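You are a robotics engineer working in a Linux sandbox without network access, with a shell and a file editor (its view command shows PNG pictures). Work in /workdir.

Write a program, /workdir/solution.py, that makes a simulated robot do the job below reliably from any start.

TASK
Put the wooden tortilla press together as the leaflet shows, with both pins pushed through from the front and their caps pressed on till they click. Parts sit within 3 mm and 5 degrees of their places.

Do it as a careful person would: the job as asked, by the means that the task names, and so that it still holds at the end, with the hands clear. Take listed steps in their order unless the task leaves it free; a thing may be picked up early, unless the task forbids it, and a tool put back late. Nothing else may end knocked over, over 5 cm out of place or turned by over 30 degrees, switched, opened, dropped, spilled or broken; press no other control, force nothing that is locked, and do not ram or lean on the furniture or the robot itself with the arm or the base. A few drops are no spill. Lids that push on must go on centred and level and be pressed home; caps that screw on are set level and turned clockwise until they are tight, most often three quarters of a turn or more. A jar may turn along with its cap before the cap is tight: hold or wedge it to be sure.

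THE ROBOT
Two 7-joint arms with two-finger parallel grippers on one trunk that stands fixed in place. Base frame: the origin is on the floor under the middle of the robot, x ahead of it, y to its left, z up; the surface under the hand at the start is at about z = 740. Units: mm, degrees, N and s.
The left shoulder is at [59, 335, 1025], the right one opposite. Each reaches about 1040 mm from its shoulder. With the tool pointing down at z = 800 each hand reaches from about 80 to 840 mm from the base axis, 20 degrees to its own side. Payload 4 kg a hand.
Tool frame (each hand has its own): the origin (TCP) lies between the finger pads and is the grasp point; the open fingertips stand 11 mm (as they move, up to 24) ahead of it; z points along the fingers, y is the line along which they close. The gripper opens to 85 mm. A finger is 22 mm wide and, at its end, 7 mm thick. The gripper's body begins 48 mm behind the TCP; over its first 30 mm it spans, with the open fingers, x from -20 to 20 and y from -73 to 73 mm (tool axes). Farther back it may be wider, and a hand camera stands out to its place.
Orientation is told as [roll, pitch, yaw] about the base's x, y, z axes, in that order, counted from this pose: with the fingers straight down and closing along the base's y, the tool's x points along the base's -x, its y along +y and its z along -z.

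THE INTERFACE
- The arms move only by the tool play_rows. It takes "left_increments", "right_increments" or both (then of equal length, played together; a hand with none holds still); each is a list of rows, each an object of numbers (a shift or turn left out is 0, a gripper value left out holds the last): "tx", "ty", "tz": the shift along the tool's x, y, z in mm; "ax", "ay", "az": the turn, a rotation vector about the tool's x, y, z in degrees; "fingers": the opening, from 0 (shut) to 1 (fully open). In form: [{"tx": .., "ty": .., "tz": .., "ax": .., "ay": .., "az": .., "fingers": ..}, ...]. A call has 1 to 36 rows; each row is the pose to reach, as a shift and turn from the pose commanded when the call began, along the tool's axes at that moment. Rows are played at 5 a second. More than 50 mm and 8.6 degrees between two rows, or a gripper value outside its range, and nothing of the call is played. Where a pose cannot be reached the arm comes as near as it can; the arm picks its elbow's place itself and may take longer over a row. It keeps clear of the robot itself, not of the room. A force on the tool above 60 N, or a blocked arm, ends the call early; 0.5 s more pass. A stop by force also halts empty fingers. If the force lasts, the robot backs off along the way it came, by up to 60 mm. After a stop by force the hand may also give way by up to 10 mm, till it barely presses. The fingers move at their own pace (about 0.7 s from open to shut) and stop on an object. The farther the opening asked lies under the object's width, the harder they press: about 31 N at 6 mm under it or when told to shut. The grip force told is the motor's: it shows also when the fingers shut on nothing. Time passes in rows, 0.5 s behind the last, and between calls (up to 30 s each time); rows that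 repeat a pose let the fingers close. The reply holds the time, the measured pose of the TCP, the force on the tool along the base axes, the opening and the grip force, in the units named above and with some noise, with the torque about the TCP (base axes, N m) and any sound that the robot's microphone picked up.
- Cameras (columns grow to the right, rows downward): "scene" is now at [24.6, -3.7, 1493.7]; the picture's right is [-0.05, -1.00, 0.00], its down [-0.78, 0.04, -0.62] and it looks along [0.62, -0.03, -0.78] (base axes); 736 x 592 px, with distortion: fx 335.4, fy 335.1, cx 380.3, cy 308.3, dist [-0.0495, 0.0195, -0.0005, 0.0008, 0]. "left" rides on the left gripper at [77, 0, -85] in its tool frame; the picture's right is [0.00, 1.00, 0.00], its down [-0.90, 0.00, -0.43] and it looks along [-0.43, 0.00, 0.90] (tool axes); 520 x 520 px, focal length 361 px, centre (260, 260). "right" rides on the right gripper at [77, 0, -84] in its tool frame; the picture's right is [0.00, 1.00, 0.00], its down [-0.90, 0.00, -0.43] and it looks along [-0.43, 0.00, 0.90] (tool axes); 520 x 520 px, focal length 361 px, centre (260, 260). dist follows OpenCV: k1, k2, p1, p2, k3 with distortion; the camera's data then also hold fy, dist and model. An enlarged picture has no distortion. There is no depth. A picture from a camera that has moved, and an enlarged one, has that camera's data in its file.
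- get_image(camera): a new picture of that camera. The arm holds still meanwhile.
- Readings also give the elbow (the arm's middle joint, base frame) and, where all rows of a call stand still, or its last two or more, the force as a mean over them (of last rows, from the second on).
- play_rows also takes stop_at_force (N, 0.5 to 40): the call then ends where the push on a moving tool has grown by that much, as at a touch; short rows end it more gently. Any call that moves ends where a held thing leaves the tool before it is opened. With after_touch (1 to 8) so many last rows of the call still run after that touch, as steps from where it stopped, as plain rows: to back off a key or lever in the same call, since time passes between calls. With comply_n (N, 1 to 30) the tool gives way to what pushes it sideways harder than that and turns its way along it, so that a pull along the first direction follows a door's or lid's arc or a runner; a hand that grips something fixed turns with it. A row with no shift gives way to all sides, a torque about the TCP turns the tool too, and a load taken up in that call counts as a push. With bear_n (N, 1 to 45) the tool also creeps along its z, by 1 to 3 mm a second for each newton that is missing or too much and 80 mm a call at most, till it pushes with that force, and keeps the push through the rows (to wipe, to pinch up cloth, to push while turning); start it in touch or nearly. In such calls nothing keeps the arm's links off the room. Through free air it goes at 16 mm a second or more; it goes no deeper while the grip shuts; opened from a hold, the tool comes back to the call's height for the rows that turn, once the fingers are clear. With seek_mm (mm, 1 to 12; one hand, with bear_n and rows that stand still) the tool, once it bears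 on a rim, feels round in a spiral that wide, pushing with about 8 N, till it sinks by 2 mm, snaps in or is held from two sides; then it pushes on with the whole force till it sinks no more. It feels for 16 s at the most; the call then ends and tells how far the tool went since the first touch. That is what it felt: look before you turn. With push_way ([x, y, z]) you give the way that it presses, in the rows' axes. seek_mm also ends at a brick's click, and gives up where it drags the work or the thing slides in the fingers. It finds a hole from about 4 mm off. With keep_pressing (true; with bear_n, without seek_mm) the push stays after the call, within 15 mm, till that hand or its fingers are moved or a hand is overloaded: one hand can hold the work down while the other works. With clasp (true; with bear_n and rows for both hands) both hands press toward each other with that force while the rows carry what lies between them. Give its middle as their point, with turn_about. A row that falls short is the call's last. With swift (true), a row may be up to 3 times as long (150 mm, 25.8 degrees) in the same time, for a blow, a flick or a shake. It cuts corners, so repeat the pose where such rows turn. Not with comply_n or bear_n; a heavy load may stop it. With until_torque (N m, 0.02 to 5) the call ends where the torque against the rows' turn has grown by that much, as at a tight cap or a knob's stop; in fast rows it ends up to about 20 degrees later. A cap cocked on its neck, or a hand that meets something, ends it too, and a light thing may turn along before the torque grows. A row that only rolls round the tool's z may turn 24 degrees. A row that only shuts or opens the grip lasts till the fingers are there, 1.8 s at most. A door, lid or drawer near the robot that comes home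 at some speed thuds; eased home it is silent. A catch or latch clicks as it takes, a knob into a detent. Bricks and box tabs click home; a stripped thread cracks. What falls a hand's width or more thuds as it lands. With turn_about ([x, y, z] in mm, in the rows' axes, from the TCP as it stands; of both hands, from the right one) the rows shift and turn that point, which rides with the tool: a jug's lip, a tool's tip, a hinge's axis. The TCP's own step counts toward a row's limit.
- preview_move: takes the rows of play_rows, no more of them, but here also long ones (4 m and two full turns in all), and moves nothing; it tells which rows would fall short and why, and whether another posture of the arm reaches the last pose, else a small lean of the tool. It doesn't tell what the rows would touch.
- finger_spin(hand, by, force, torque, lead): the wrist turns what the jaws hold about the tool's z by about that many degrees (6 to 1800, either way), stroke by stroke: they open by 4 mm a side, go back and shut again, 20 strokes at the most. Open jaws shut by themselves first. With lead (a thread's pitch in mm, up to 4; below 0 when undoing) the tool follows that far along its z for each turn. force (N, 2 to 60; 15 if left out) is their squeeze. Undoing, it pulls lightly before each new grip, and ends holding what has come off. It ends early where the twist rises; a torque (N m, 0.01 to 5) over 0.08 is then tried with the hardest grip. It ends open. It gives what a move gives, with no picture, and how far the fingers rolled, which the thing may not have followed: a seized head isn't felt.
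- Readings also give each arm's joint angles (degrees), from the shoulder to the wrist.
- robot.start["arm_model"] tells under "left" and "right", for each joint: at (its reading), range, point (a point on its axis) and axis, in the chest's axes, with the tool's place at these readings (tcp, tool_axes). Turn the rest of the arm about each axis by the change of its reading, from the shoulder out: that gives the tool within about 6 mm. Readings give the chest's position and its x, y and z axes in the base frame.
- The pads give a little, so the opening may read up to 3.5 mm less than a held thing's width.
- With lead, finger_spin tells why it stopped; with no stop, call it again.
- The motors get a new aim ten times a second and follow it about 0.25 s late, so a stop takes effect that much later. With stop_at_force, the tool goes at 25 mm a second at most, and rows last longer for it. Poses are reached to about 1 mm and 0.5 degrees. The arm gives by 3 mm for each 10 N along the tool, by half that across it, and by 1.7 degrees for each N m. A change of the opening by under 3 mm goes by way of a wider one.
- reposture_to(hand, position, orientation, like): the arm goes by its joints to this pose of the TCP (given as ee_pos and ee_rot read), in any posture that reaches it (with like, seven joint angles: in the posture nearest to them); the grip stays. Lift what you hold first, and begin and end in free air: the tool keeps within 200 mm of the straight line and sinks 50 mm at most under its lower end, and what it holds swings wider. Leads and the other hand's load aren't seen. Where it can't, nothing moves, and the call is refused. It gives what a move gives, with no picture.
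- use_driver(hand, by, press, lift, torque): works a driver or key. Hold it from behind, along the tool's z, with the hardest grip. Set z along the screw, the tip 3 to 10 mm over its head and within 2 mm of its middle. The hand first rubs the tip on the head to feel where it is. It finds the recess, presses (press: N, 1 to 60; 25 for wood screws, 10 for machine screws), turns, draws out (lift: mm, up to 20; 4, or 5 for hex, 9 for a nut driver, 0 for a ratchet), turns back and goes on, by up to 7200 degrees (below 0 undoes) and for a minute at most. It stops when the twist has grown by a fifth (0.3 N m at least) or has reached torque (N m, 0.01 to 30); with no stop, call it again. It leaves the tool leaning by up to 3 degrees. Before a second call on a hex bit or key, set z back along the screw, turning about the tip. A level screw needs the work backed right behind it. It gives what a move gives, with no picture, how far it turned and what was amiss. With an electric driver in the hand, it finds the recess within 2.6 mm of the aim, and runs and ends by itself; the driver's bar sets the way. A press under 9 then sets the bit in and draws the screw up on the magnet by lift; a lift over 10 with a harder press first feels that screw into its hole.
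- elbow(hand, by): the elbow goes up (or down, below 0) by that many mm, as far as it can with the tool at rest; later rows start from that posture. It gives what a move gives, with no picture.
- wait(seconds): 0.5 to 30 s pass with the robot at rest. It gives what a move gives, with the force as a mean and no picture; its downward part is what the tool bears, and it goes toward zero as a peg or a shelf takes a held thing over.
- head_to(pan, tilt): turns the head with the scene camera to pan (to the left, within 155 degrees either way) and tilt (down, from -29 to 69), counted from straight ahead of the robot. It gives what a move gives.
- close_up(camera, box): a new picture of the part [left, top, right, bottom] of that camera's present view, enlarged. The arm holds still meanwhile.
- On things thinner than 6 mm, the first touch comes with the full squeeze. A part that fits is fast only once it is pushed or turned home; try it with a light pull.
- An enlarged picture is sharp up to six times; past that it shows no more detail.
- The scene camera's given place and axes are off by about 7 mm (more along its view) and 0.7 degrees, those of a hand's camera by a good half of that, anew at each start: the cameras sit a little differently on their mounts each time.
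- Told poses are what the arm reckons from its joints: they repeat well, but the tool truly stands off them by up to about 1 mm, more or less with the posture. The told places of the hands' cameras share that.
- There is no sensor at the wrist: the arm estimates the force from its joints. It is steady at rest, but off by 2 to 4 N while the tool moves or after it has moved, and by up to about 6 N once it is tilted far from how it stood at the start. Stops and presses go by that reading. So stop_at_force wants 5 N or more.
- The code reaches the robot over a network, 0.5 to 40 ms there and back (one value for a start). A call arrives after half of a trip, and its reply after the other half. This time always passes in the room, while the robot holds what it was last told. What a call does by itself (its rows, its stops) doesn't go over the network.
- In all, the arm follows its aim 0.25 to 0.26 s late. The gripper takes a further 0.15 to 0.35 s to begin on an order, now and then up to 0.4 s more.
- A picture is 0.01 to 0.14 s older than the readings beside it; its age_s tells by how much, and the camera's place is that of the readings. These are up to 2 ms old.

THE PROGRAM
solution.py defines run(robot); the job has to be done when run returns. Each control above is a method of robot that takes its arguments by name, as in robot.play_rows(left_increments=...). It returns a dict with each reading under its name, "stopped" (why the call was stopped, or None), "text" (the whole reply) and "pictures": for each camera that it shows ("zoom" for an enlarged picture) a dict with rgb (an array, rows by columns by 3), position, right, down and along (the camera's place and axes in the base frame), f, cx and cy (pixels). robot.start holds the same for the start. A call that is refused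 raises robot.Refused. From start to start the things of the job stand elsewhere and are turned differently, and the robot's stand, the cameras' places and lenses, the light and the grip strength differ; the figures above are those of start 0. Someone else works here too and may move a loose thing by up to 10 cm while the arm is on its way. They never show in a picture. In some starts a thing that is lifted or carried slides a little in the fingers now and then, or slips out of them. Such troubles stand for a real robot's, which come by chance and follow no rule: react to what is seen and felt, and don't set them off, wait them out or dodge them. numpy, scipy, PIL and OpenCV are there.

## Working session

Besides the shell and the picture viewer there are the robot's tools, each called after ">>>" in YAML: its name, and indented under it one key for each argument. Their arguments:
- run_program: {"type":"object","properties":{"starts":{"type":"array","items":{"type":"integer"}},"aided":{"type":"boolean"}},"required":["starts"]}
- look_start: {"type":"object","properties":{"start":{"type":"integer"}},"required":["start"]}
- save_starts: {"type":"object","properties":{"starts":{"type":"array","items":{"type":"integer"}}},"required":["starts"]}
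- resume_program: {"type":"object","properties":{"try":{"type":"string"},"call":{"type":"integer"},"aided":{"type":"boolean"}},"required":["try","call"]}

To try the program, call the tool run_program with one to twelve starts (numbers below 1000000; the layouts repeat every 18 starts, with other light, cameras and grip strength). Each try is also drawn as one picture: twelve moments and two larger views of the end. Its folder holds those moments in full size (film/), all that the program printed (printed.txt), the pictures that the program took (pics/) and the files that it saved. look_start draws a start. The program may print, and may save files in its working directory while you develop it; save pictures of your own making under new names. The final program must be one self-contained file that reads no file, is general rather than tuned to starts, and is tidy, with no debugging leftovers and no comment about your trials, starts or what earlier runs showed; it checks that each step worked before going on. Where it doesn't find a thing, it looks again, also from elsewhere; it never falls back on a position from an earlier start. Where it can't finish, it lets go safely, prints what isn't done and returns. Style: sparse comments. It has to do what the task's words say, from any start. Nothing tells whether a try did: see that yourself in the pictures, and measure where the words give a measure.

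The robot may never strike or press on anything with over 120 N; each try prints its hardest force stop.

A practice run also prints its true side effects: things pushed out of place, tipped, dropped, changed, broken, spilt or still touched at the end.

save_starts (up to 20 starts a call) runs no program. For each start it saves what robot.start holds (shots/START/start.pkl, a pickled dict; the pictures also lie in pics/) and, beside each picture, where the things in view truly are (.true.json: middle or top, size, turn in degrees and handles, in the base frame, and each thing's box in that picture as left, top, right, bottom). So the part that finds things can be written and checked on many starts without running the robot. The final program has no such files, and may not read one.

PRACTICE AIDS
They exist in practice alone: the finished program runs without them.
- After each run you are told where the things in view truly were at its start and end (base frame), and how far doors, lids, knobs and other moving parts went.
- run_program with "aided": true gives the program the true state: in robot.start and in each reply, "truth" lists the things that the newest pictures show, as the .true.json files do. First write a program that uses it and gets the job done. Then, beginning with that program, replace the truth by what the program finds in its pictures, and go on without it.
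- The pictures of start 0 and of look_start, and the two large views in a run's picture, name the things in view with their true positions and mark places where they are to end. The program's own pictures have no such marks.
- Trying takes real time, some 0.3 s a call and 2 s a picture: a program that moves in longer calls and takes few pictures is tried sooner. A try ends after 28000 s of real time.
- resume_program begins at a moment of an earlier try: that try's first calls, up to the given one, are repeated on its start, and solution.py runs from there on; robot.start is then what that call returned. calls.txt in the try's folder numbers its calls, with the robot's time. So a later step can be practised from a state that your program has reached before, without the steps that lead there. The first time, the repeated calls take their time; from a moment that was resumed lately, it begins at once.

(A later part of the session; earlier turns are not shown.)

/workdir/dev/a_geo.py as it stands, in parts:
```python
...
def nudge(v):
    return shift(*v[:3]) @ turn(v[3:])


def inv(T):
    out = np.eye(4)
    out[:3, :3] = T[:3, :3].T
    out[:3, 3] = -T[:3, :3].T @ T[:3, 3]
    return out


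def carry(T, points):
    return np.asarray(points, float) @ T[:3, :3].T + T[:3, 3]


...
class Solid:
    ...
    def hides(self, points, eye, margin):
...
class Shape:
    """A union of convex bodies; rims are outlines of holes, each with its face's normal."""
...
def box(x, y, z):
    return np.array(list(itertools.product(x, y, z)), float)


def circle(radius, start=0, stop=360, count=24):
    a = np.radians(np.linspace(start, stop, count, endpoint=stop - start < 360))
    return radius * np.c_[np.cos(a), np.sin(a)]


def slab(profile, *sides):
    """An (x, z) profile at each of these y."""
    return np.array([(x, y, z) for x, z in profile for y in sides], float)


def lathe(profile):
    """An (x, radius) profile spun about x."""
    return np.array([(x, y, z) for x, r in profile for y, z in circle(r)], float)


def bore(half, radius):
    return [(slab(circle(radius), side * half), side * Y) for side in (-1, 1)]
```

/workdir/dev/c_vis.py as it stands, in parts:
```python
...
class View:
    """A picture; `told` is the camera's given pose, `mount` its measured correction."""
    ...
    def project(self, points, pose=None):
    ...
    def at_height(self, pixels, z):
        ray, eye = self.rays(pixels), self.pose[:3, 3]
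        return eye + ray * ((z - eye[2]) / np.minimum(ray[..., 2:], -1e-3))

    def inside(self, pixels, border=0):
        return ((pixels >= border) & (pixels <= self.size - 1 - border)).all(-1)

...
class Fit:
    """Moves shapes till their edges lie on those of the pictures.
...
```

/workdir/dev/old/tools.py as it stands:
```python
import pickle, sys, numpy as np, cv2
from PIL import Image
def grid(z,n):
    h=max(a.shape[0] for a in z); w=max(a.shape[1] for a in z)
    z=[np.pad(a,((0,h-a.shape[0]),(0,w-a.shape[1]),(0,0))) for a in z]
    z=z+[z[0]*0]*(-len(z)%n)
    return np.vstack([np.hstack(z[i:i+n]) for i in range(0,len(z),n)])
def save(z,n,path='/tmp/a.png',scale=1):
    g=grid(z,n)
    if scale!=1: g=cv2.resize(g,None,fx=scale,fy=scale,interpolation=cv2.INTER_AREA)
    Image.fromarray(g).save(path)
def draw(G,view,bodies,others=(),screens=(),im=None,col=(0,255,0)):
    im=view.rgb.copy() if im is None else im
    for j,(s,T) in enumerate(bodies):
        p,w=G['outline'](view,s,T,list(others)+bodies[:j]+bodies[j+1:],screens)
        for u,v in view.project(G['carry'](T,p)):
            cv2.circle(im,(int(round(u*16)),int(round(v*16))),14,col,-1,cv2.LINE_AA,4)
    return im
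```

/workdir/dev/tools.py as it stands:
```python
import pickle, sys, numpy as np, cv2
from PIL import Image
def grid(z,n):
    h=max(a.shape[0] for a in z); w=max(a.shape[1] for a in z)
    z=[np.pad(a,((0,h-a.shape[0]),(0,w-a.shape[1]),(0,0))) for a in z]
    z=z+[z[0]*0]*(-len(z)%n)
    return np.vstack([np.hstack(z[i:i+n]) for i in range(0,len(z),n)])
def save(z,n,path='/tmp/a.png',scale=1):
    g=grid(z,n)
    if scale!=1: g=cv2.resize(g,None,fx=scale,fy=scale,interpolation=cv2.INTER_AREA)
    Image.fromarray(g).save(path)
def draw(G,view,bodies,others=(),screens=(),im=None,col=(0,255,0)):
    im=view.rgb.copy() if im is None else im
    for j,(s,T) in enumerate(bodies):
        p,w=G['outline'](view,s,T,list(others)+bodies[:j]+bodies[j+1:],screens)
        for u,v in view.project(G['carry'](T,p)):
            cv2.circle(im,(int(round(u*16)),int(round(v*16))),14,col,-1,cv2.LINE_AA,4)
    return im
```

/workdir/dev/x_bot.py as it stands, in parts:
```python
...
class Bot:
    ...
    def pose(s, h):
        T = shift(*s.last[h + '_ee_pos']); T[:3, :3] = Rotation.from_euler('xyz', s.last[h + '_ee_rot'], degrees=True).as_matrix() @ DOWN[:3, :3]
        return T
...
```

>>> run_program:
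  starts: [12,13,14,15,16,17]
  aided: true

```text
start 12: the program ran to its end; ended at 8 s after 6 calls; force stops 0; side effects: none; picture: runs/011_start12/film.png
truly, at the start (base frame, mm): wooden press base middle [642.0, -120.0, 755.0], turned 12.0 degrees; short hinge block middle [477.0, 340.0, 765.0], turned 153.0 degrees; tall lever post middle [590.0, 128.0, 792.0], turned -141.0 degrees; short hinge block middle [438.0, 168.0, 765.0], turned 151.0 degrees; tall lever post middle [690.0, 93.0, 792.0], turned 147.0 degrees; wooden press lid middle [751.0, -430.0, 766.0], turned 141.0 degrees; wooden press lever middle [628.0, 330.0, 753.0], turned -100.0 degrees; wooden hinge pin middle [523.0, -291.0, 761.0], turned -94.0 degrees; wooden hinge pin middle [519.0, -345.0, 761.0], turned -94.0 degrees; pin cap middle [515.0, -406.0, 761.0], turned -94.0 degrees; pin cap middle [511.0, -461.0, 761.0], turned -94.0 degrees; pin rest middle [517.0, -375.0, 750.0], turned -94.0 degrees
truly, at the end (base frame, mm): wooden press base middle [642.0, -120.0, 755.0], turned 12.0 degrees; short hinge block middle [477.0, 340.0, 765.0], turned 153.0 degrees; tall lever post middle [590.0, 128.0, 792.0], turned -141.0 degrees; short hinge block middle [438.0, 168.0, 765.0], turned 151.0 degrees; tall lever post middle [690.0, 93.0, 792.0], turned 147.0 degrees; wooden press lid middle [751.0, -430.0, 766.0], turned 141.0 degrees; wooden press lever middle [628.0, 330.0, 753.0], turned -100.0 degrees; wooden hinge pin middle [523.0, -291.0, 761.0], turned -94.0 degrees; wooden hinge pin middle [519.0, -345.0, 761.0], turned -94.0 degrees; pin cap middle [515.0, -406.0, 761.0], turned -94.0 degrees; pin cap middle [511.0, -461.0, 761.0],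 turned -94.0 degrees

start 13: the program ran to its end; ended at 7 s after 6 calls; force stops 0; side effects: none; picture: runs/011_start13/film.png
truly, at the start (base frame, mm): wooden press base middle [684.0, 70.0, 755.0], turned -76.0 degrees; short hinge block middle [411.0, -74.0, 765.0], turned -32.0 degrees; tall lever post middle [421.0, 232.0, 792.0], turned 96.0 degrees; short hinge block middle [667.0, 263.0, 765.0], turned -148.0 degrees; tall lever post middle [503.0, 280.0, 792.0], turned -79.0 degrees; wooden press lid middle [699.0, -364.0, 766.0], turned -10.0 degrees; wooden press lever middle [503.0, 100.0, 753.0], turned 97.0 degrees; wooden hinge pin middle [487.0, -225.0, 761.0], turned -95.0 degrees; wooden hinge pin middle [482.0, -279.0, 761.0], turned -95.0 degrees; pin cap middle [476.0, -340.0, 761.0], turned -95.0 degrees; pin cap middle [471.0, -394.0, 761.0], turned -95.0 degrees; pin rest middle [479.0, -309.0, 750.0], turned -95.0 degrees
truly, at the end (base frame, mm): wooden press base middle [684.0, 70.0, 755.0], turned -76.0 degrees; short hinge block middle [411.0, -74.0, 765.0], turned -32.0 degrees; tall lever post middle [421.0, 232.0, 792.0], turned 96.0 degrees; short hinge block middle [667.0, 263.0, 765.0], turned -148.0 degrees; tall lever post middle [503.0, 280.0, 792.0], turned -79.0 degrees; wooden press lid middle [699.0, -364.0, 766.0], turned -10.0 degrees; wooden press lever middle [503.0, 100.0, 753.0], turned 97.0 degrees; wooden hinge pin middle [487.0, -225.0, 761.0], turned -95.0 degrees; wooden hinge pin middle [482.0, -279.0, 761.0], turned -95.0 degrees; pin cap middle [476.0, -340.0, 761.0], turned -95.0 degrees; pin cap middle [471.0, -394.0, 761.0], turned -95.0 degrees

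start 14: the program ran to its end; ended at 9 s after 6 calls; force stops 0; side effects: none; picture: runs/011_start14/film.png
truly, at the start (base frame, mm): wooden press base middle [585.0, -6.0, 755.0], turned 4.0 degrees; short hinge block middle [417.0, 270.0, 765.0], turned -80.0 degrees; tall lever post middle [722.0, 302.0, 792.0], turned -118.0 degrees; short hinge block middle [567.0, 553.0, 765.0], turned 103.0 degrees; tall lever post middle [578.0, 488.0, 792.0], turned 106.0 degrees; wooden press lid middle [795.0, -324.0, 766.0], turned 152.0 degrees; wooden press lever middle [544.0, 313.0, 753.0], turned 114.0 degrees; wooden hinge pin middle [475.0, -167.0, 761.0], turned -104.0 degrees; wooden hinge pin middle [462.0, -221.0, 761.0], turned -104.0 degrees; pin cap middle [448.0, -279.0, 761.0], turned -104.0 degrees; pin cap middle [435.0, -333.0, 761.0], turned -104.0 degrees; pin rest middle [455.0, -250.0, 750.0], turned -104.0 degrees; leaflet middle [884.0, 90.0, 873.0], turned -89.0 degrees
truly, at the end (base frame, mm): wooden press base middle [585.0, -6.0, 755.0], turned 4.0 degrees; short hinge block middle [417.0, 270.0, 765.0], turned -80.0 degrees; tall lever post middle [722.0, 302.0, 792.0], turned -118.0 degrees; short hinge block middle [567.0, 553.0, 765.0], turned 103.0 degrees; tall lever post middle [578.0, 488.0, 792.0], turned 106.0 degrees; wooden press lid middle [795.0, -324.0, 766.0], turned 152.0 degrees; wooden press lever middle [544.0, 313.0, 753.0], turned 114.0 degrees; wooden hinge pin middle [475.0, -167.0, 761.0], turned -104.0 degrees; wooden hinge pin middle [462.0, -221.0, 761.0], turned -104.0 degrees; pin cap middle [448.0, -279.0, 761.0], turned -104.0 degrees; pin cap middle [435.0, -333.0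, 761.0], turned -104.0 degrees

start 15: the program ran to its end; ended at 9 s after 6 calls; force stops 0; side effects: none; picture: runs/011_start15/film.png
truly, at the start (base frame, mm): wooden press base middle [484.0, 11.0, 755.0], turned -31.0 degrees; short hinge block middle [332.0, 357.0, 765.0], turned -44.0 degrees; tall lever post middle [294.0, 411.0, 792.0], turned -133.0 degrees; short hinge block middle [284.0, 178.0, 765.0], turned 86.0 degrees; tall lever post middle [535.0, 320.0, 792.0], turned 80.0 degrees; wooden press lid middle [616.0, -357.0, 766.0], turned -75.0 degrees; wooden press lever middle [462.0, 243.0, 753.0], turned 176.0 degrees; wooden hinge pin middle [332.0, -196.0, 761.0], turned -89.0 degrees; wooden hinge pin middle [333.0, -251.0, 761.0], turned -89.0 degrees; pin cap middle [333.0, -312.0, 761.0], turned -89.0 degrees; pin cap middle [334.0, -367.0, 761.0], turned -89.0 degrees; pin rest middle [333.0, -281.0, 750.0], turned -89.0 degrees
truly, at the end (base frame, mm): wooden press base middle [484.0, 11.0, 755.0], turned -31.0 degrees; short hinge block middle [332.0, 357.0, 765.0], turned -44.0 degrees; tall lever post middle [294.0, 411.0, 792.0], turned -133.0 degrees; short hinge block middle [284.0, 178.0, 765.0], turned 86.0 degrees; tall lever post middle [535.0, 320.0, 792.0], turned 80.0 degrees; wooden press lid middle [616.0, -357.0, 766.0], turned -75.0 degrees; wooden press lever middle [462.0, 243.0, 753.0], turned 176.0 degrees; wooden hinge pin middle [332.0, -196.0, 761.0], turned -89.0 degrees; wooden hinge pin middle [333.0, -251.0, 761.0], turned -89.0 degrees; pin cap middle [333.0, -312.0, 761.0], turned -89.0 degrees; pin cap middle [334.0, -367.0, 761.0], turned -89.0 degrees

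start 16: the program ran to its end; ended at 7 s after 6 calls; force stops 0; side effects: none; picture: runs/011_start16/film.png
truly, at the start (base frame, mm): wooden press base middle [469.0, 14.0, 755.0], turned 97.0 degrees; short hinge block middle [455.0, 404.0, 765.0], turned 158.0 degrees; tall lever post middle [574.0, 390.0, 792.0], turned 44.0 degrees; short hinge block middle [534.0, 336.0, 765.0], turned 30.0 degrees; tall lever post middle [280.0, 120.0, 792.0], turned -75.0 degrees; wooden press lid middle [578.0, -291.0, 766.0], turned -29.0 degrees; wooden press lever middle [441.0, 253.0, 753.0], turned 7.0 degrees; wooden hinge pin middle [361.0, -207.0, 761.0], turned -95.0 degrees; wooden hinge pin middle [356.0, -261.0, 761.0], turned -95.0 degrees; pin cap middle [351.0, -322.0, 761.0], turned -95.0 degrees; pin cap middle [346.0, -376.0, 761.0], turned -95.0 degrees; pin rest middle [353.0, -291.0, 750.0], turned -95.0 degrees; leaflet middle [780.0, 101.0, 873.0], turned -101.0 degrees
truly, at the end (base frame, mm): wooden press base middle [469.0, 14.0, 755.0], turned 97.0 degrees; short hinge block middle [455.0, 404.0, 765.0], turned 158.0 degrees; tall lever post middle [574.0, 390.0, 792.0], turned 44.0 degrees; short hinge block middle [534.0, 336.0, 765.0], turned 30.0 degrees; tall lever post middle [280.0, 120.0, 792.0], turned -75.0 degrees; wooden press lid middle [578.0, -291.0, 766.0], turned -29.0 degrees; wooden press lever middle [441.0, 253.0, 753.0], turned 7.0 degrees; wooden hinge pin middle [361.0, -207.0, 761.0], turned -95.0 degrees; wooden hinge pin middle [356.0, -261.0, 761.0], turned -95.0 degrees; pin cap middle [351.0, -322.0, 761.0], turned -95.0 degrees; pin cap middle [346.0, -376.0, 761.0], turned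 -95.0 degrees

start 17: the program ran to its end; ended at 8 s after 6 calls; force stops 0; side effects: none; picture: runs/011_start17/film.png
truly, at the start (base frame, mm): wooden press base middle [597.0, -118.0, 755.0], turned 12.0 degrees; short hinge block middle [414.0, 256.0, 765.0], turned -100.0 degrees; tall lever post middle [504.0, 435.0, 792.0], turned 82.0 degrees; short hinge block middle [754.0, 243.0, 765.0], turned 162.0 degrees; tall lever post middle [490.0, 321.0, 792.0], turned 173.0 degrees; wooden press lid middle [608.0, -382.0, 766.0], turned 74.0 degrees; wooden press lever middle [470.0, 104.0, 753.0], turned -159.0 degrees; wooden hinge pin middle [384.0, -307.0, 761.0], turned -85.0 degrees; wooden hinge pin middle [389.0, -362.0, 761.0], turned -85.0 degrees; pin cap middle [394.0, -422.0, 761.0], turned -85.0 degrees; pin cap middle [398.0, -477.0, 761.0], turned -85.0 degrees; pin rest middle [391.0, -392.0, 750.0], turned -85.0 degrees
truly, at the end (base frame, mm): wooden press base middle [597.0, -118.0, 755.0], turned 12.0 degrees; short hinge block middle [414.0, 256.0, 765.0], turned -100.0 degrees; tall lever post middle [504.0, 435.0, 792.0], turned 82.0 degrees; short hinge block middle [754.0, 243.0, 765.0], turned 162.0 degrees; tall lever post middle [490.0, 321.0, 792.0], turned 173.0 degrees; wooden press lid middle [608.0, -382.0, 766.0], turned 74.0 degrees; wooden press lever middle [470.0, 104.0, 753.0], turned -159.0 degrees; wooden hinge pin middle [384.0, -307.0, 761.0], turned -85.0 degrees; wooden hinge pin middle [389.0, -362.0, 761.0], turned -85.0 degrees; pin cap middle [394.0, -422.0, 761.0], turned -85.0 degrees; pin cap middle [398.0, -477.0, 761.0], turned -85.0 degrees
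```

```bash
cd /workdir; python - <<'E'
import sys,glob; sys.path.insert(0,'dev')
from tools import *
z=[]
for s in range(18):
    L=pickle.load(open(glob.glob(f'runs/01[01]_start{s}/log.pkl')[0],'rb'))
    z.append(L[0]['pic']['rgb'][120:460,60:680])
save(z,3)
E
```

```text
(no output)
```

View /tmp/a.png

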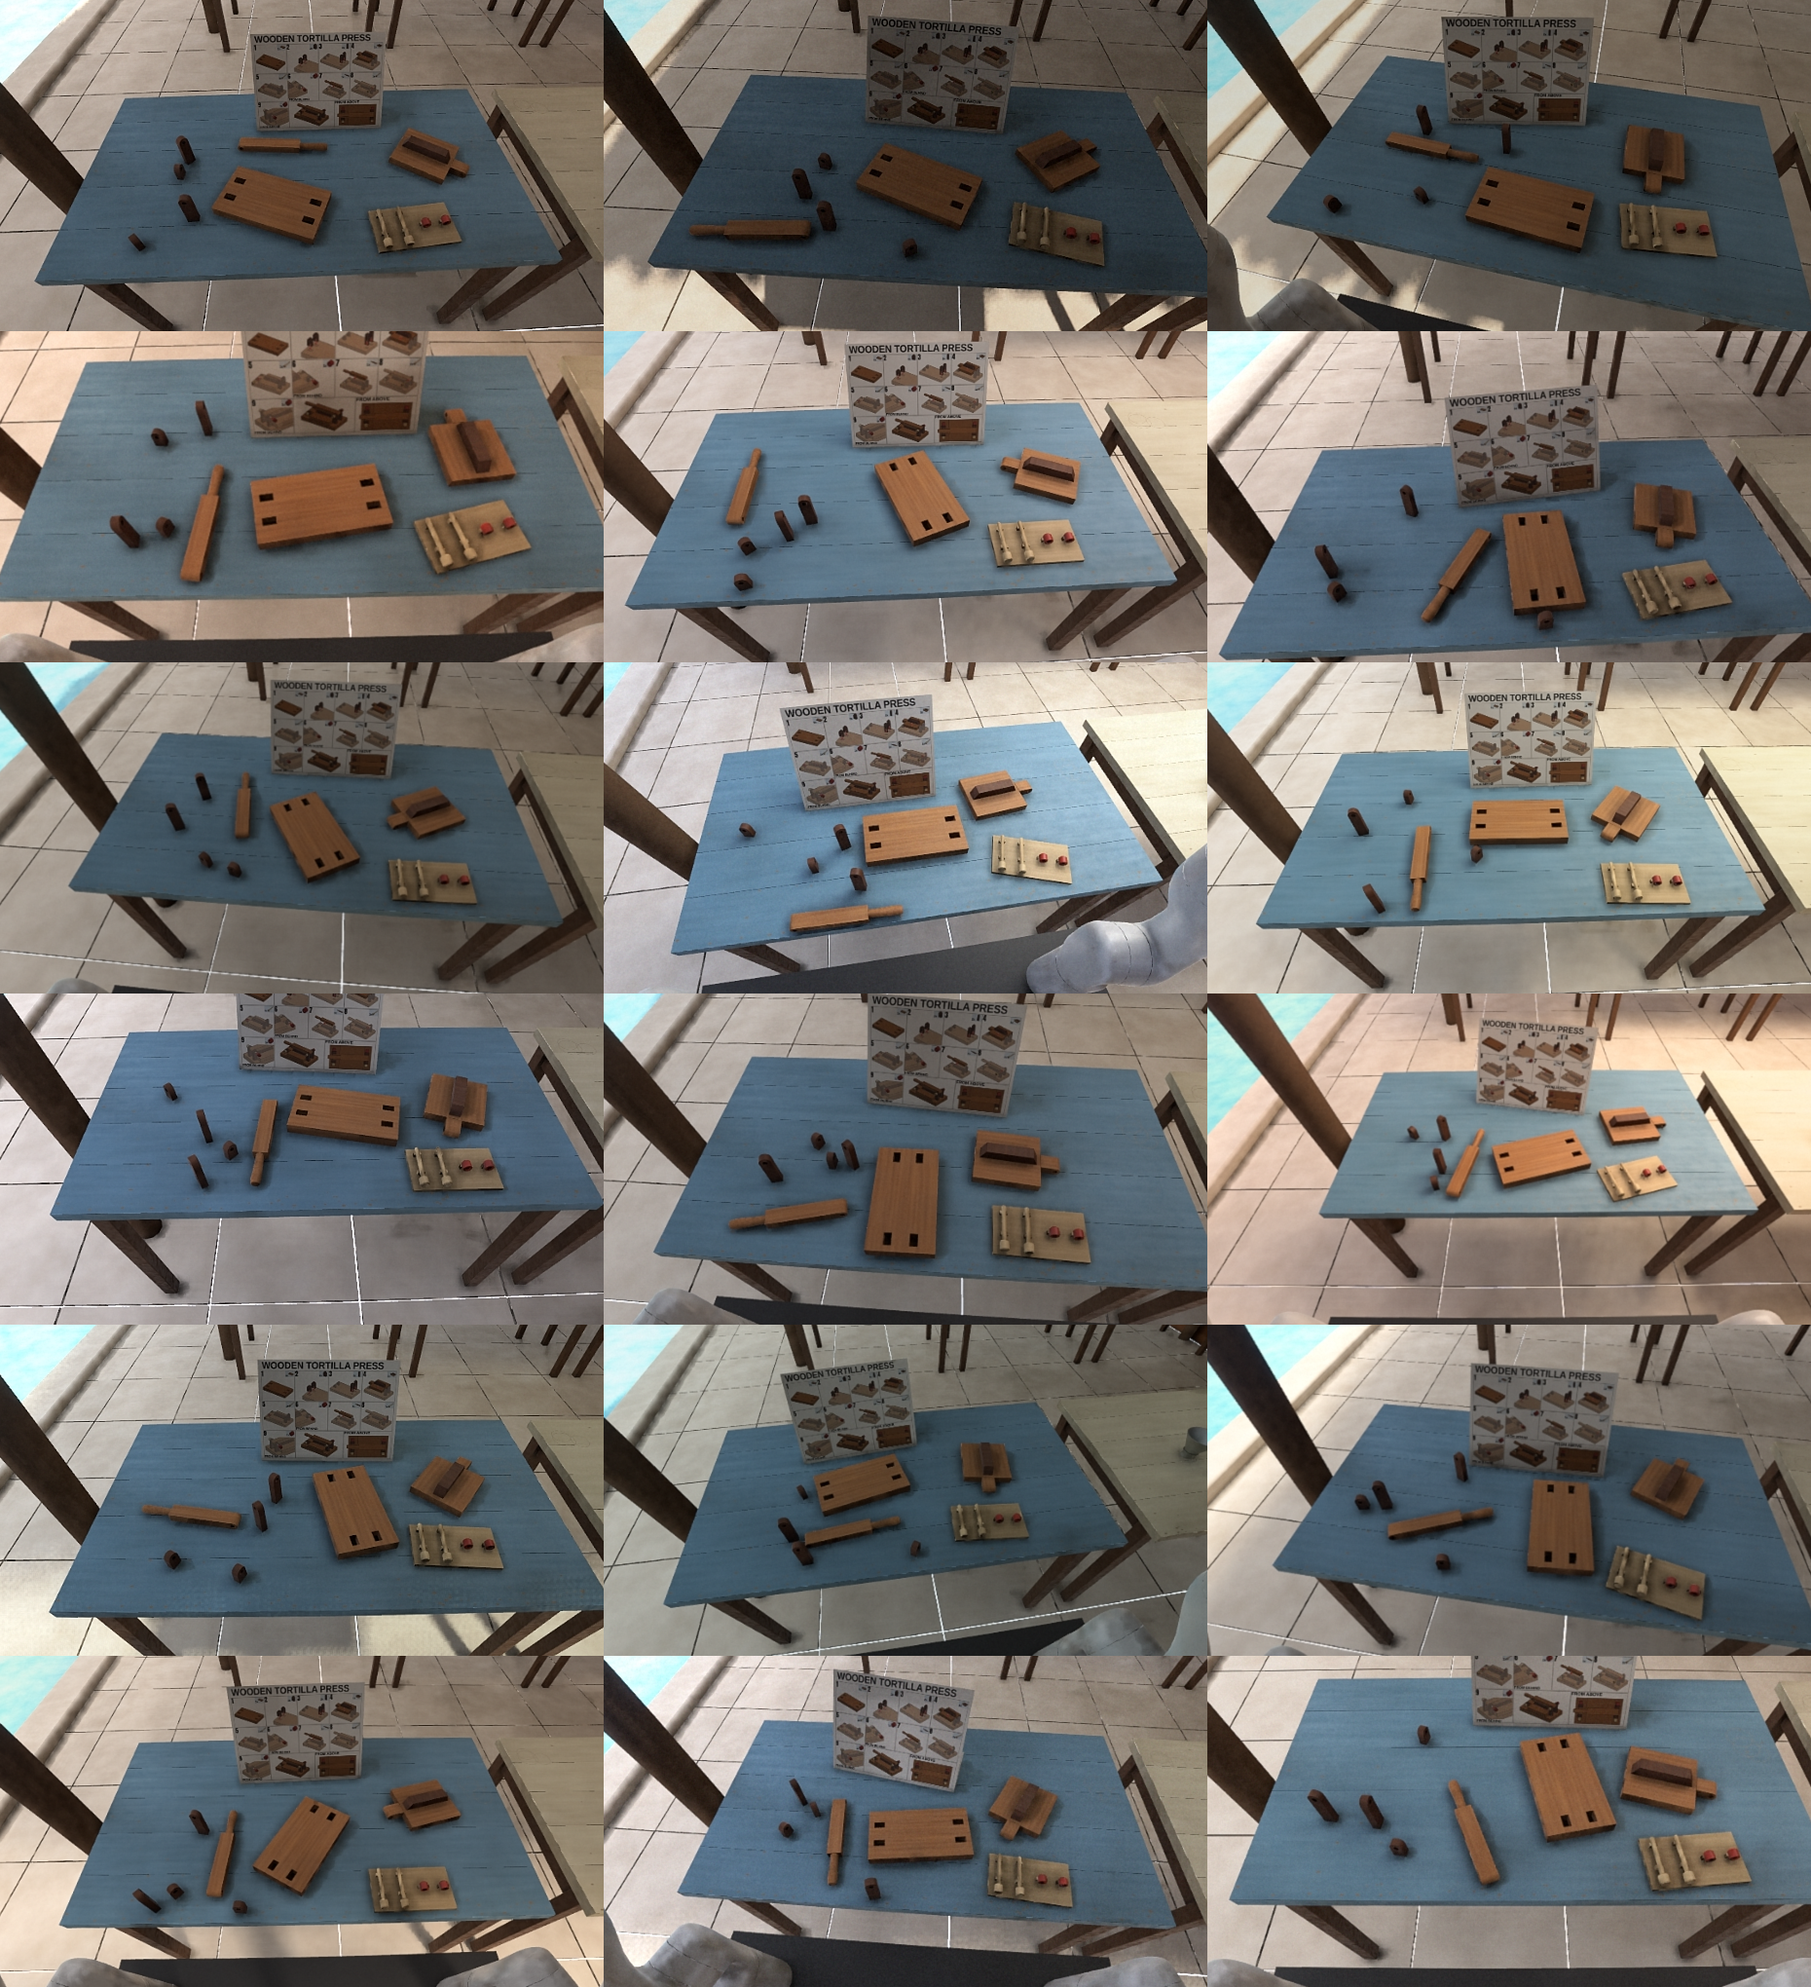

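```bash
cd /workdir; cat > dev/b_parts.py <<'E'


# ---------------------------------------------------------------- the things of the job, in mm

TABLE = 740.0
MORTISE_X, MORTISE_Y, MORTISE_DEPTH = 114.3, 30.0, 22.0


def upright(foot):
    body = slab([*circle(15, 0, 180, 13), (-15, 2 - foot), (15, 2 - foot)], -9, 9)
    return Shape([np.vstack([body, box((-13, 13), (-7, 7), (-foot,))])], bore(9, 5.75))


# Bored parts have their origin in the bore, which runs along y; pins and caps point along x.
BASE = Shape([box((-145, 145), (-80, 80), (-30, 0))],
             [(box((-15.25, 15.25), (-9.25, 9.25), (0,))[[0, 1, 3, 2]] + centre, Z)
              for centre in box((-MORTISE_X, MORTISE_X), (-MORTISE_Y, MORTISE_Y), (0,))])
BLOCK, POST = upright(34.3), upright(88.3)
LID = Shape([box((40, 212), (-80, 80), (-12, 12)),
             slab([*circle(12, 90, 270, 13), (40, -12), (40, 12)], -20, 20),
             slab([(50, 12), (65, 40.5), (185, 40.5), (200, 12)], -16, 16)], bore(20, 5.5))
LEVER = Shape([slab([*circle(13, 90, 270, 13), (183, -13), (183, 13)], -19.9, 19.9),
               lathe([(183, 9.7), (250, 12.5), (266, 11.5), (272, 7)])], bore(19.9, 5.5))
PIN = Shape([lathe([(-22, 9), (-20, 11), (-2, 11), (0, 9)]), lathe([(0, 5), (89, 5), (92, 3)])])
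CAP = Shape([lathe([(0, 11), (18, 11), (21, 7.8)])], [(lathe([(0, 6.5)]), -X)])
REST = Shape([box((-62.5, 62.5), (-110, 110), (0, 10))])
LEAFLET = Shape([slab([(-96.5, 0), (0, 265), (96.5, 0)], -210, 210)])
E
cat > dev/lib.py <<'E'
import sys,glob,json,pickle,time; sys.path.insert(0,'/workdir/dev')
from tools import *
def load(*fs):
    G={}
    exec(''.join(open(f'/workdir/dev/{f}.py').read() for f in fs),G)
    return G
np.set_printoptions(precision=2,suppress=True,linewidth=200)
def true_pose(G,t):
    shift,turn,Z=G['shift'],G['turn'],G['Z']
    n=t['name'].split()[-1]; M=shift(*t['centre'])@turn(Z,t['yaw'])
    return n,{'base':M@shift(0,0,15),'block':M@shift(0,0,9.4),'post':M@shift(0,0,36.4),'lid':M@shift(-100,0,-14),
      'lever':M@turn(Z,180)@shift(-129.5,0,0),'pin':M@turn(Z,90)@shift(-35,0,0),'cap':M@turn(Z,90)@shift(-10.5,0,0),
      'rest':M@turn(Z,90)@shift(0,0,-10),'leaflet':M@turn(Z,90)@shift(0,0,-133)}[n]
def survey_log(s): return pickle.load(open(glob.glob(f'/workdir/runs/01[01]_start{s}/log.pkl')[0],'rb'))
def truths(G,s):
    out={}
    for e in survey_log(s):
        for t in e['truth']: out[(t['name'],tuple(t['centre']))]=true_pose(G,t)
    return list(out.values())
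E
cat > dev/col.py <<'E'
from lib import *
G=load('a_geo','b_parts','c_vis'); globals().update(G)
SH=dict(base=BASE,block=BLOCK,post=POST,lid=LID,lever=LEVER,pin=PIN,cap=CAP,rest=REST,leaflet=LEAFLET)
data={}; ims=[]
for s in range(18):
    L=survey_log(s); TT=truths(G,s); bodies=[(SH[n],T) for n,T in TT]
    vs=[View(e['pic'],'scene') for e in L]
    big=[b for b,(n,T) in zip(bodies,TT) if n in('base','lid','lever','post','block')]
    f=Fit(vs[1:],lambda x:[(v.told@nudge(x),big) for v in vs[1:]],[7,7,10,.7,.7,.7],reaches=(25,18,12,8,5,3,2,1.5))
    for v in vs: v.pose=v.told@nudge(f.x)
    print(s,f.x,round(f.quality,2),[n for n,T in TT].count('leaflet'),end=' ')
    for v in vs[:4]:
        Lg=np.log(cv2.GaussianBlur(v.rgb.astype(np.float32),(0,0),.8)+4)
        F=np.dstack([Lg[...,0]-Lg[...,1],Lg[...,1]-Lg[...,2],Lg.mean(2)])
        g=np.stack(np.meshgrid(np.arange(350,800,10.),np.arange(-400,400,10.),[740.]),-1).reshape(-1,3)
        p=v.project(g); p=p[v.inside(p)].astype(int); t=F[p[:,1],p[:,0]]; b=t[:,0]+t[:,1]; ref=np.median(t[b<np.percentile(b,40)],0)
        if v is vs[0]: print(ref); continue
        pix=np.stack(np.meshgrid(np.arange(0,v.size[0],4),np.arange(0,v.size[1],4)),-1).reshape(-1,2)
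        P=v.at_height(pix,739.); eye=v.pose[:3,3]
        lab=np.full(len(P),'table',object); near=np.zeros(len(P),int)
        order=sorted(TT,key=lambda a:a[0]!='rest')
        for n,T in order:
            for k,so in enumerate(SH[n].solids):
                p,e=carry(inv(T),P),carry(inv(T),eye)
                out=so.hides(p,e,3); lab[out]='x'
                lab[so.hides(p,e,-2)]=n+('_ridge' if n=='lid' and k==2 else '')
        lab[(lab=='table')&((P[:,0]<380)|(P[:,0]>720)|(abs(P[:,1])>450))]='x'
        for n in set(lab)-{'x'}: data.setdefault(n,[]).append(F[pix[lab==n][:,1],pix[lab==n][:,0]]-ref)
    if s in(2,7): ims+= [draw(G,v,bodies) for v in vs[1:]]
for n,d in sorted(data.items()):
    a=np.vstack(d); m=np.array([np.median(x,0) for x in d if len(x)>10])
    print(f'{n:10s}','rg',np.percentile(a[:,0],[2,15,50,85,98]),'gb',np.percentile(a[:,1],[2,15,50,85,98]),'L',np.percentile(a[:,2],[2,15,50,85,98]),'sd of med',m.std(0))
save(ims,3,scale=.85)
E
cd dev; python col.py
```

```text
0 [-0.18 -1.41  0.19 -0.09  0.05  0.01] 0.89 0 [-0.21 -0.12  4.4 ]
1 [ 9.15  0.52 -1.52  0.67  0.74 -1.05] 0.86 0 [-0.24 -0.14  4.02]
2 [  7.25  -0.9  -14.61  -0.52  -0.13   0.8 ] 0.83 0 [-0.23 -0.1   4.17]
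3 [-3.14 -0.65 -1.89 -0.12 -0.11 -0.04] 0.79 0 [-0.15 -0.07  4.65]
4 [ -1.51   6.9  -11.6    0.49   0.01  -0.12] 0.89 0 [-0.23 -0.13  4.79]
5 [ 0.35 -3.49 -4.82 -0.08 -0.14 -0.22] 0.77 0 [-0.23 -0.16  4.58]
6 [-7.61  0.07 -4.14  0.12  0.17 -0.37] 0.82 0 [-0.23 -0.12  4.34]
7 [ 0.98  1.61 -4.31 -0.03  0.1  -0.12] 0.82 0 [-0.28 -0.17  4.9 ]
8 [-0.93 -2.01 -4.4   0.21  0.28  0.36] 0.84 0 [-0.24 -0.09  4.9 ]
9 [-7.02  2.79  2.47  0.18 -0.55 -0.7 ] 0.86 0 [-0.27 -0.2   4.6 ]
10 [-0.32  1.21 -2.5   0.26 -0.61  0.51] 0.81 0 [-0.24 -0.15  4.53]
11 [ 1.07  4.32 -5.91 -0.2  -0.39  0.41] 0.76 0 [-0.14 -0.05  4.89]
12 [ 5.37  2.1   7.44  0.66 -0.3   0.35] 0.88 0 [-0.28 -0.16  4.5 ]
13 [ 5.03  1.88 -0.33 -0.35 -0.32 -0.4 ] 0.79 0 [-0.3  -0.15  4.35]
14 [-6.16  2.14 -1.54  0.09  0.31  0.39] 0.8 0 [-0.26 -0.16  4.42]
15 [  1.42 -10.1   -4.75   0.11   0.02   0.09] 0.83 0 [-0.23 -0.13  4.53]
16 [ 4.4  -1.73  4.21  0.23  0.36 -0.06] 0.85 0 [-0.25 -0.17  4.57]
17 [ 2.73 -0.92 -8.13 -0.17  0.26 -0.06] 0.83 0 [-0.24 -0.14  4.74]
base       rg [0.51 0.58 0.62 0.64 0.79] gb [0.4  0.49 0.52 0.55 0.62] L [-1.79 -0.27 -0.14 -0.07  0.01] sd of med [0.03 0.02 0.04]
block      rg [0.46 0.54 0.6  0.67 0.75] gb [0.18 0.24 0.3  0.36 0.44] L [-2.17 -1.5  -1.1  -0.59 -0.39] sd of med [0.02 0.01 0.17]
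cap        rg [0.74 0.97 1.06 1.16 1.7 ] gb [0.16 0.19 0.25 0.37 0.47] L [-2.45 -1.06 -0.42 -0.22 -0.06] sd of med [0.04 0.03 0.11]
lever      rg [0.57 0.6  0.62 0.64 0.68] gb [0.43 0.49 0.52 0.55 0.6 ] L [-1.22 -0.69 -0.17 -0.09  0.01] sd of med [0.01 0.02 0.09]
lid        rg [0.49 0.55 0.6  0.63 0.65] gb [0.39 0.45 0.5  0.54 0.57] L [-1.15 -0.56 -0.18 -0.07  0.06] sd of med [0.04 0.03 0.1 ]
lid_ridge  rg [0.46 0.54 0.59 0.69 0.86] gb [0.24 0.29 0.33 0.4  0.63] L [-1.75 -1.29 -0.56 -0.41 -0.22] sd of med [0.03 0.02 0.18]
pin        rg [0.32 0.36 0.39 0.41 0.45] gb [0.33 0.37 0.4  0.43 0.47] L [-0.67 -0.    0.23  0.33  0.41] sd of med [0.02 0.02 0.07]
post       rg [0.49 0.56 0.62 0.7  0.77] gb [0.18 0.25 0.31 0.39 0.47] L [-1.85 -1.48 -1.22 -0.77 -0.45] sd of med [0.02 0.02 0.17]
table      rg [-0.02 -0.01  0.01  0.08  0.43] gb [-0.02 -0.01  0.01  0.07  0.43] L [-0.7  -0.2  -0.01  0.07  0.21] sd of med [0.01 0.01 0.02]
```

View /tmp/a.png

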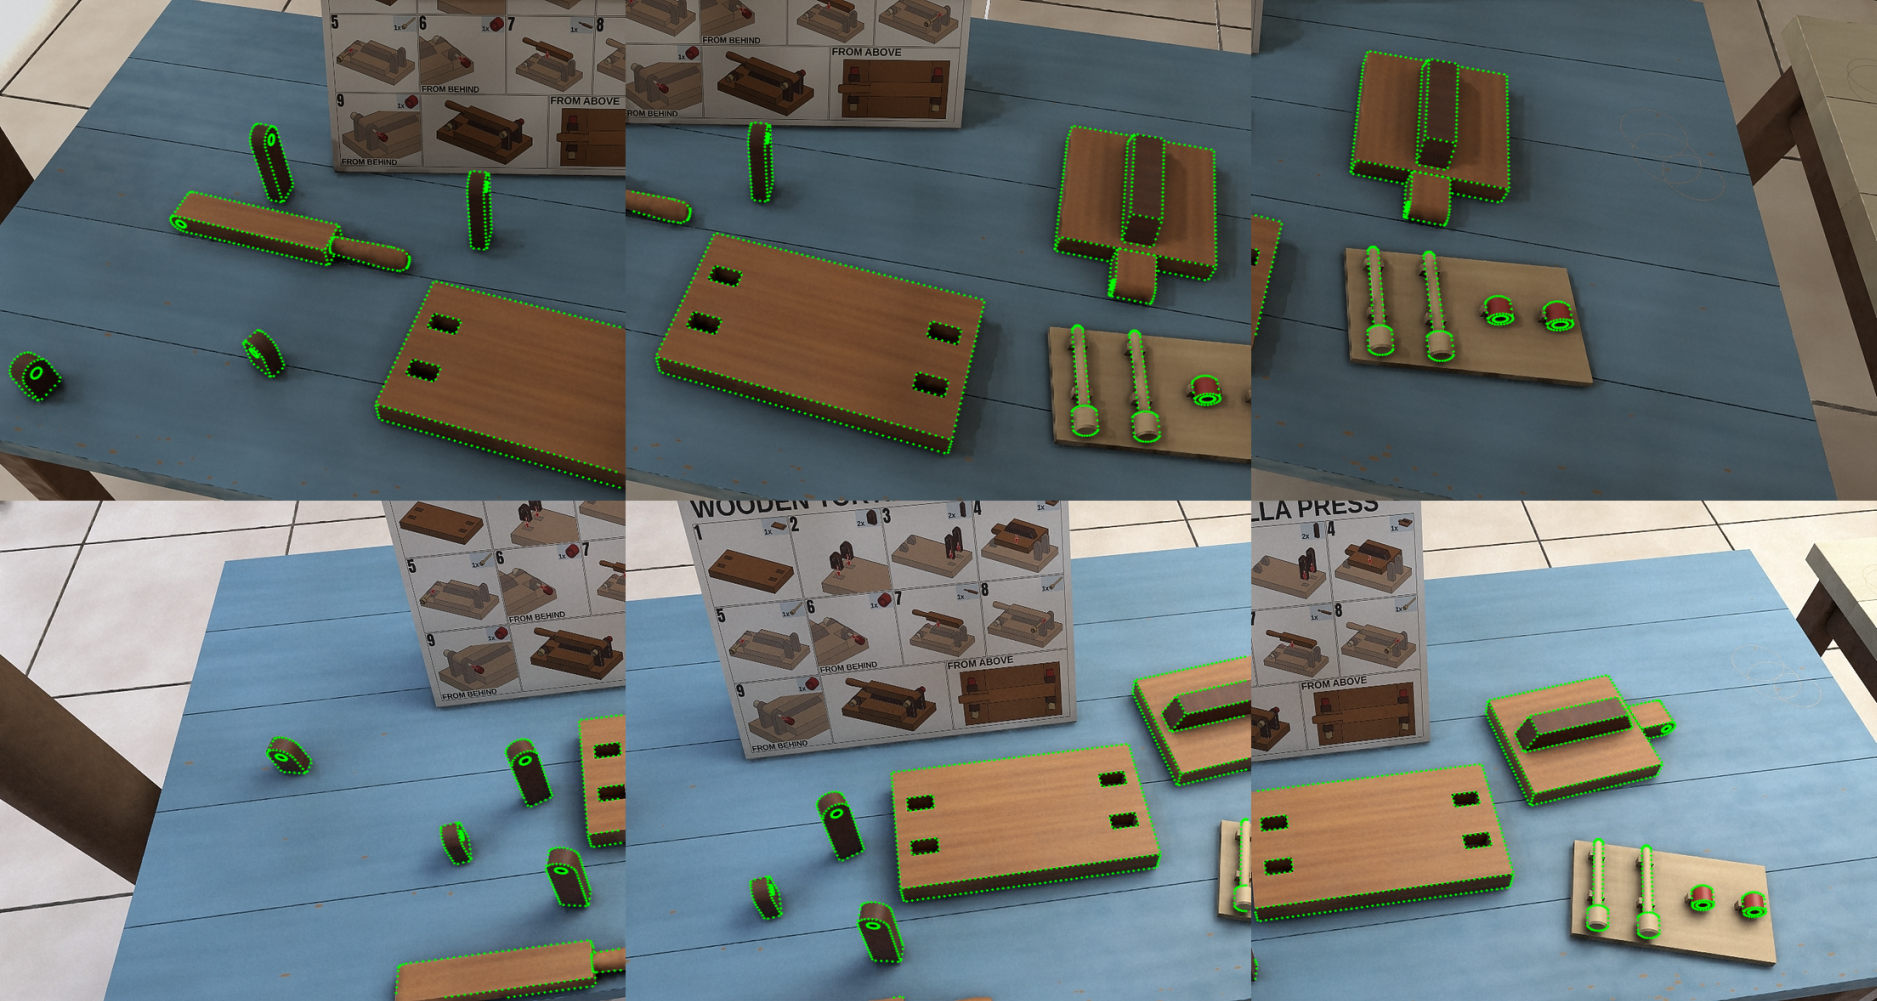

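```bash
cd /workdir; python - <<'E'
import sys; sys.path.insert(0,'dev')
from tools import *
L=pickle.load(open('runs/009_start21/log.pkl','rb')); print([(e['name'],e['cam']) for e in L])
L8=pickle.load(open('runs/008_start21/log.pkl','rb')); print([(e['name'],e['cam']) for e in L8])
L5=pickle.load(open('runs/005_start3/log.pkl','rb')); print([(e['name'],e['cam']) for e in L5])
L7=pickle.load(open('runs/007_start21/log.pkl','rb')); print([(e['name'],e['cam']) for e in L7])
E
tail -40 runs/009_start21/printed.txt | cut -c1-220; tail -32 runs/009_start21/solution.py | cut -c1-200
```

```text
[('cap', 'right'), ('cap', 'right'), ('cap', 'right'), ('cap', 'left'), ('both', 'scene'), ('cap', 'right'), ('cap', 'left'), ('end', 'scene')]
[('cap', 'right'), ('cap', 'right'), ('cap', 'right'), ('cap', 'left'), ('both', 'scene')]
[('base', 'right'), ('base', 'right'), ('base', 'right'), ('base', 'right'), ('base', 'right'), ('hole', 'right'), ('hole', 'right'), ('lid', 'right'), ('lid', 'right'), ('lid', 'right'), ('lid', 'right'), ('rest', 'right'), ('rest', 'right'), ('rest', 'right'), ('rest', 'right'), ('pin', 'right'), ('pin', 'right'), ('pin', 'right'), ('cap', 'right'), ('cap', 'right'), ('cap', 'right'), ('hand', 'scene'), ('hand', 'scene'), ('fingers', 'right'), ('hand', 'scene'), ('hand', 'scene'), ('base', 'left'), ('base', 'left'), ('base', 'left'), ('base', 'left'), ('base', 'left'), ('lever', 'left'), ('lever', 'left'), ('lever', 'left'), ('post', 'left'), ('post', 'left'), ('block', 'left'), ('block', 'left'), ('block', 'left')]
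[('lid', 'right'), ('pin', 'right')]
jump right [ 35.2  43.6 -43.  -59.3  35.2  26.7 -75.7] dq 2.0 miss [0.7 0.2] dt 4.5 []
  cmd -18 is -18.0 F [1.5, 0.7, -0.6] [-0.19, 0.19, 0.19] w 21.8 []
        left [1.0, 0.2, -0.1] -0.0
  cmd -15 is -14.9 F [2.1, 0.6, -0.7] [-0.19, 0.47, 0.14] w 21.8 []
        left [1.3, -0.1, -0.1] -0.0
  cmd -12 is -12.1 F [2.1, 1.2, -0.1] [-0.35, 0.41, 0.08] w 21.8 []
        left [1.4, 0.0, -0.2] -0.0
  cmd -9 is -9.7 F [1.6, 1.8, -0.6] [-0.35, 0.28, 0.1] w 21.8 []
        left [1.4, -0.1, -0.5] -0.0
  cmd -6 is -6.3 F [0.9, 1.2, -1.0] [-0.17, 0.16, 0.18] w 21.8 []
        left [1.2, 0.2, 0.3] -0.0
  cmd -4 is -4.4 F [0.0, 0.7, 0.1] [-0.16, 0.22, 0.0] w 21.8 []
        left [0.8, 0.2, 0.0] -0.0
  cmd -2 is -2.3 F [0.6, 0.4, -0.1] [-0.18, 0.01, 0.1] w 21.8 []
        left [0.5, -0.1, 1.3] -0.2
  cmd 0 is -1.0 F [2.5, 0.6, -0.1] [-0.24, 0.08, 0.16] w 21.8 []
        left [-0.9, -0.2, 1.8] -0.6
  cmd 2 is 0.1 F [5.2, 1.5, -1.6] [-0.11, -0.07, 0.01] w 21.8 ['heard: snap']
        left [-3.7, -1.2, 2.6] -0.8
  cmd 4 is 0.4 F [7.4, 1.6, -0.9] [-0.15, -0.07, 0.15] w 21.8 []
        left [-4.1, -1.1, 1.2] -1.4
  cmd 6 is 1.4 F [8.7, 1.9, -1.1] [-0.18, 0.01, 0.19] w 21.8 []
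        left [-4.1, -1.3, 0.6] -2.2
  cmd 8 is 2.6 F [10.0, 2.5, -0.8] [-0.02, -0.05, 0.03] w 21.8 []
        left [-6.8, -1.7, 2.3] -3.4
  cmd 10 is 3.0 F [11.3, 2.4, -0.7] [-0.07, 0.0, 0.08] w 21.8 []
        left [-7.4, -1.1, 1.7] -3.7
  cmd 12 is 4.4 F [12.8, 3.3, -0.8] [-0.1, 0.0, 0.05] w 21.8 []
        left [-7.2, -0.9, 2.0] -4.7
  cmd 14 is 5.3 F [14.5, 2.5, -0.9] [-0.05, 0.11, 0.1] w 21.8 []
        left [-8.3, -0.8, 1.7] -5.6
  cmd 16 is 6.3 F [16.4, 4.0, -1.1] [-0.03, 0.03, 0.07] w 21.8 []
        left [-10.8, -1.8, 1.4] -6.4
   truth [('base', [443.0, -24.0, 755.0], -79.0, 0), ('pin', [415.0, 87.0, 782.0], -81.0, 89), ('pin', [367.0, -322.0, 761.0], -76.0, 90), ('cap', [470.0, 96.0, 783.0], -81.0, 89)]
pull
  cmd 2 is 1.9 F [0.4, -0.7, -0.5] [0.03, 0.23, 0.16] w 21.8 []
  cmd 4 is 2.4 F [-2.4, -1.7, 0.1] [0.06, 0.29, 0.16] w 21.8 []
  cmd 6 is 3.7 F [-4.0, -0.8, 0.6] [-0.06, 0.17, 0.16] w 21.8 []
  cmd 10 is 8.0 F [-4.1, -1.0, 0.8] [-0.06, 0.07, -0.03] w 21.8 []
   truth [('base', [446.0, -23.0, 755.0], -80.0, 0), ('block', [396.0, 85.0, 773.0], 100.0, 0), ('block', [456.0, 95.0, 773.0], -81.0, 0), ('pin', [422.0, 89.0, 782.0], -80.0, 90), ('pin', [367.0, -322.0, 761.0], -76.0, 
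ARM_MODEL = {'left': {'at': [-6.75, 30.56, -40.01, 83.33, 19.93, 73.34, 144.97], 'range': [[-175.0, 175.0], [-126.0, 126.0], [-175.0, 175.0], [2.0, 145.0], [-175.0, 175.0], [-117.0, 117.0], [-175.0, 1
def run(robot):
    b = Bot(robot)
    h='right'
    pin=shift(396.4,86.2,782.2)@turn(Z,8.2); way=pin[:3,0]
    P=shift(369.0,-383.0,760.7)@turn(Z,13.9); Q=pin@shift(78)
    G=shift(14,0,24.5)@turn(Z,180)@DOWN
    T=P@G
    b.jump(h, up(T, 160)); b.go(h, up(T, 160), f=30 / 85, hold=3); b.go(h, up(T, 10))
    press(b,h,T,-Z,[-2,0,2,3])
    z=b.pose(h)[2,3]; T=up(T,z+0.6-T[2,3]); b.go(h,T,hold=2)
    b.go(h, T, f=0, hold=5); b.say(h, 'grip'); b.zoom(h,'cap',carry(P,[10,0,0]),30)
    T=shift(*(P[:3,0]*20))@up(T,1); b.go(h,T,step=5); b.say(h,'slid');b.go(h,up(T,-1)); b.go(h,up(T,-1),f=26/85,hold=4)
    T=up(T,-10); b.go(h,T,step=3); b.go(h,T,f=0,hold=5); b.say(h,'regrip'); b.zoom(h,'cap',carry(P,[30,0,0]),30)
    b.go(h,up(T,160)); truth(b,'cap rest')
    G=inv(P@shift(20))@T; print(G)
    # backstop
    L=pin@shift(-22,0,3)@turn(Y,-30)@shift(-11,0,24)@DOWN
    L=min([L,L@turn(Z,180)],key=lambda T:T[2,0]*-1)
    b.jump('left',up(shift(*(-20*way))@L,120)); b.go('left',b.cmd['left'],f=0,hold=5); b.go('left',shift(*(-20*way))@L)
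    press(b,'left',L,way,[-8,-4,-2,-1,0])
    T=Q@G
    b.jump(h,up(shift(*(24*way))@T,100)); b.go(h,shift(*(24*way))@T); b.pic(h,'cap'); b.pic('left','cap'); b.zoom('scene','both',pin[:3,3]+40*way,200) if 'scene' in robot.start['pictures'] else b.pic(
    for d in [-18,-15,-12,-9,-6,-4,-2,0,2,4,6,8,10,12,14,16]:
        press(b,h,T,-way,[d]); print('        left',b.last['left_ft_force'],round((b.pose('left')[:3,3]-L[:3,3])@way,1))
        if 'click' in b.last['text']: break
    b.pic(h,'cap'); b.pic('left','cap')
    b.go('left',shift(*(-10*way))@b.pose('left')); b.go('left',up(b.cmd['left'],60)); truth(b,'cap pin base')
    b.go(h,b.pose(h)); T=b.pose(h); print('pull')
    press(b,h,T,way,[2,4,6,10]); release(b,h,22); b.go('left',up(shift(-50,200,100)@b.cmd['left'],60)); b.go('right',up(shift(-50,-300,100)@b.cmd['right'],60));truth(b,'cap pin base block')
    b.pic('scene','end',[300,250,440,362])
    b.save()
```

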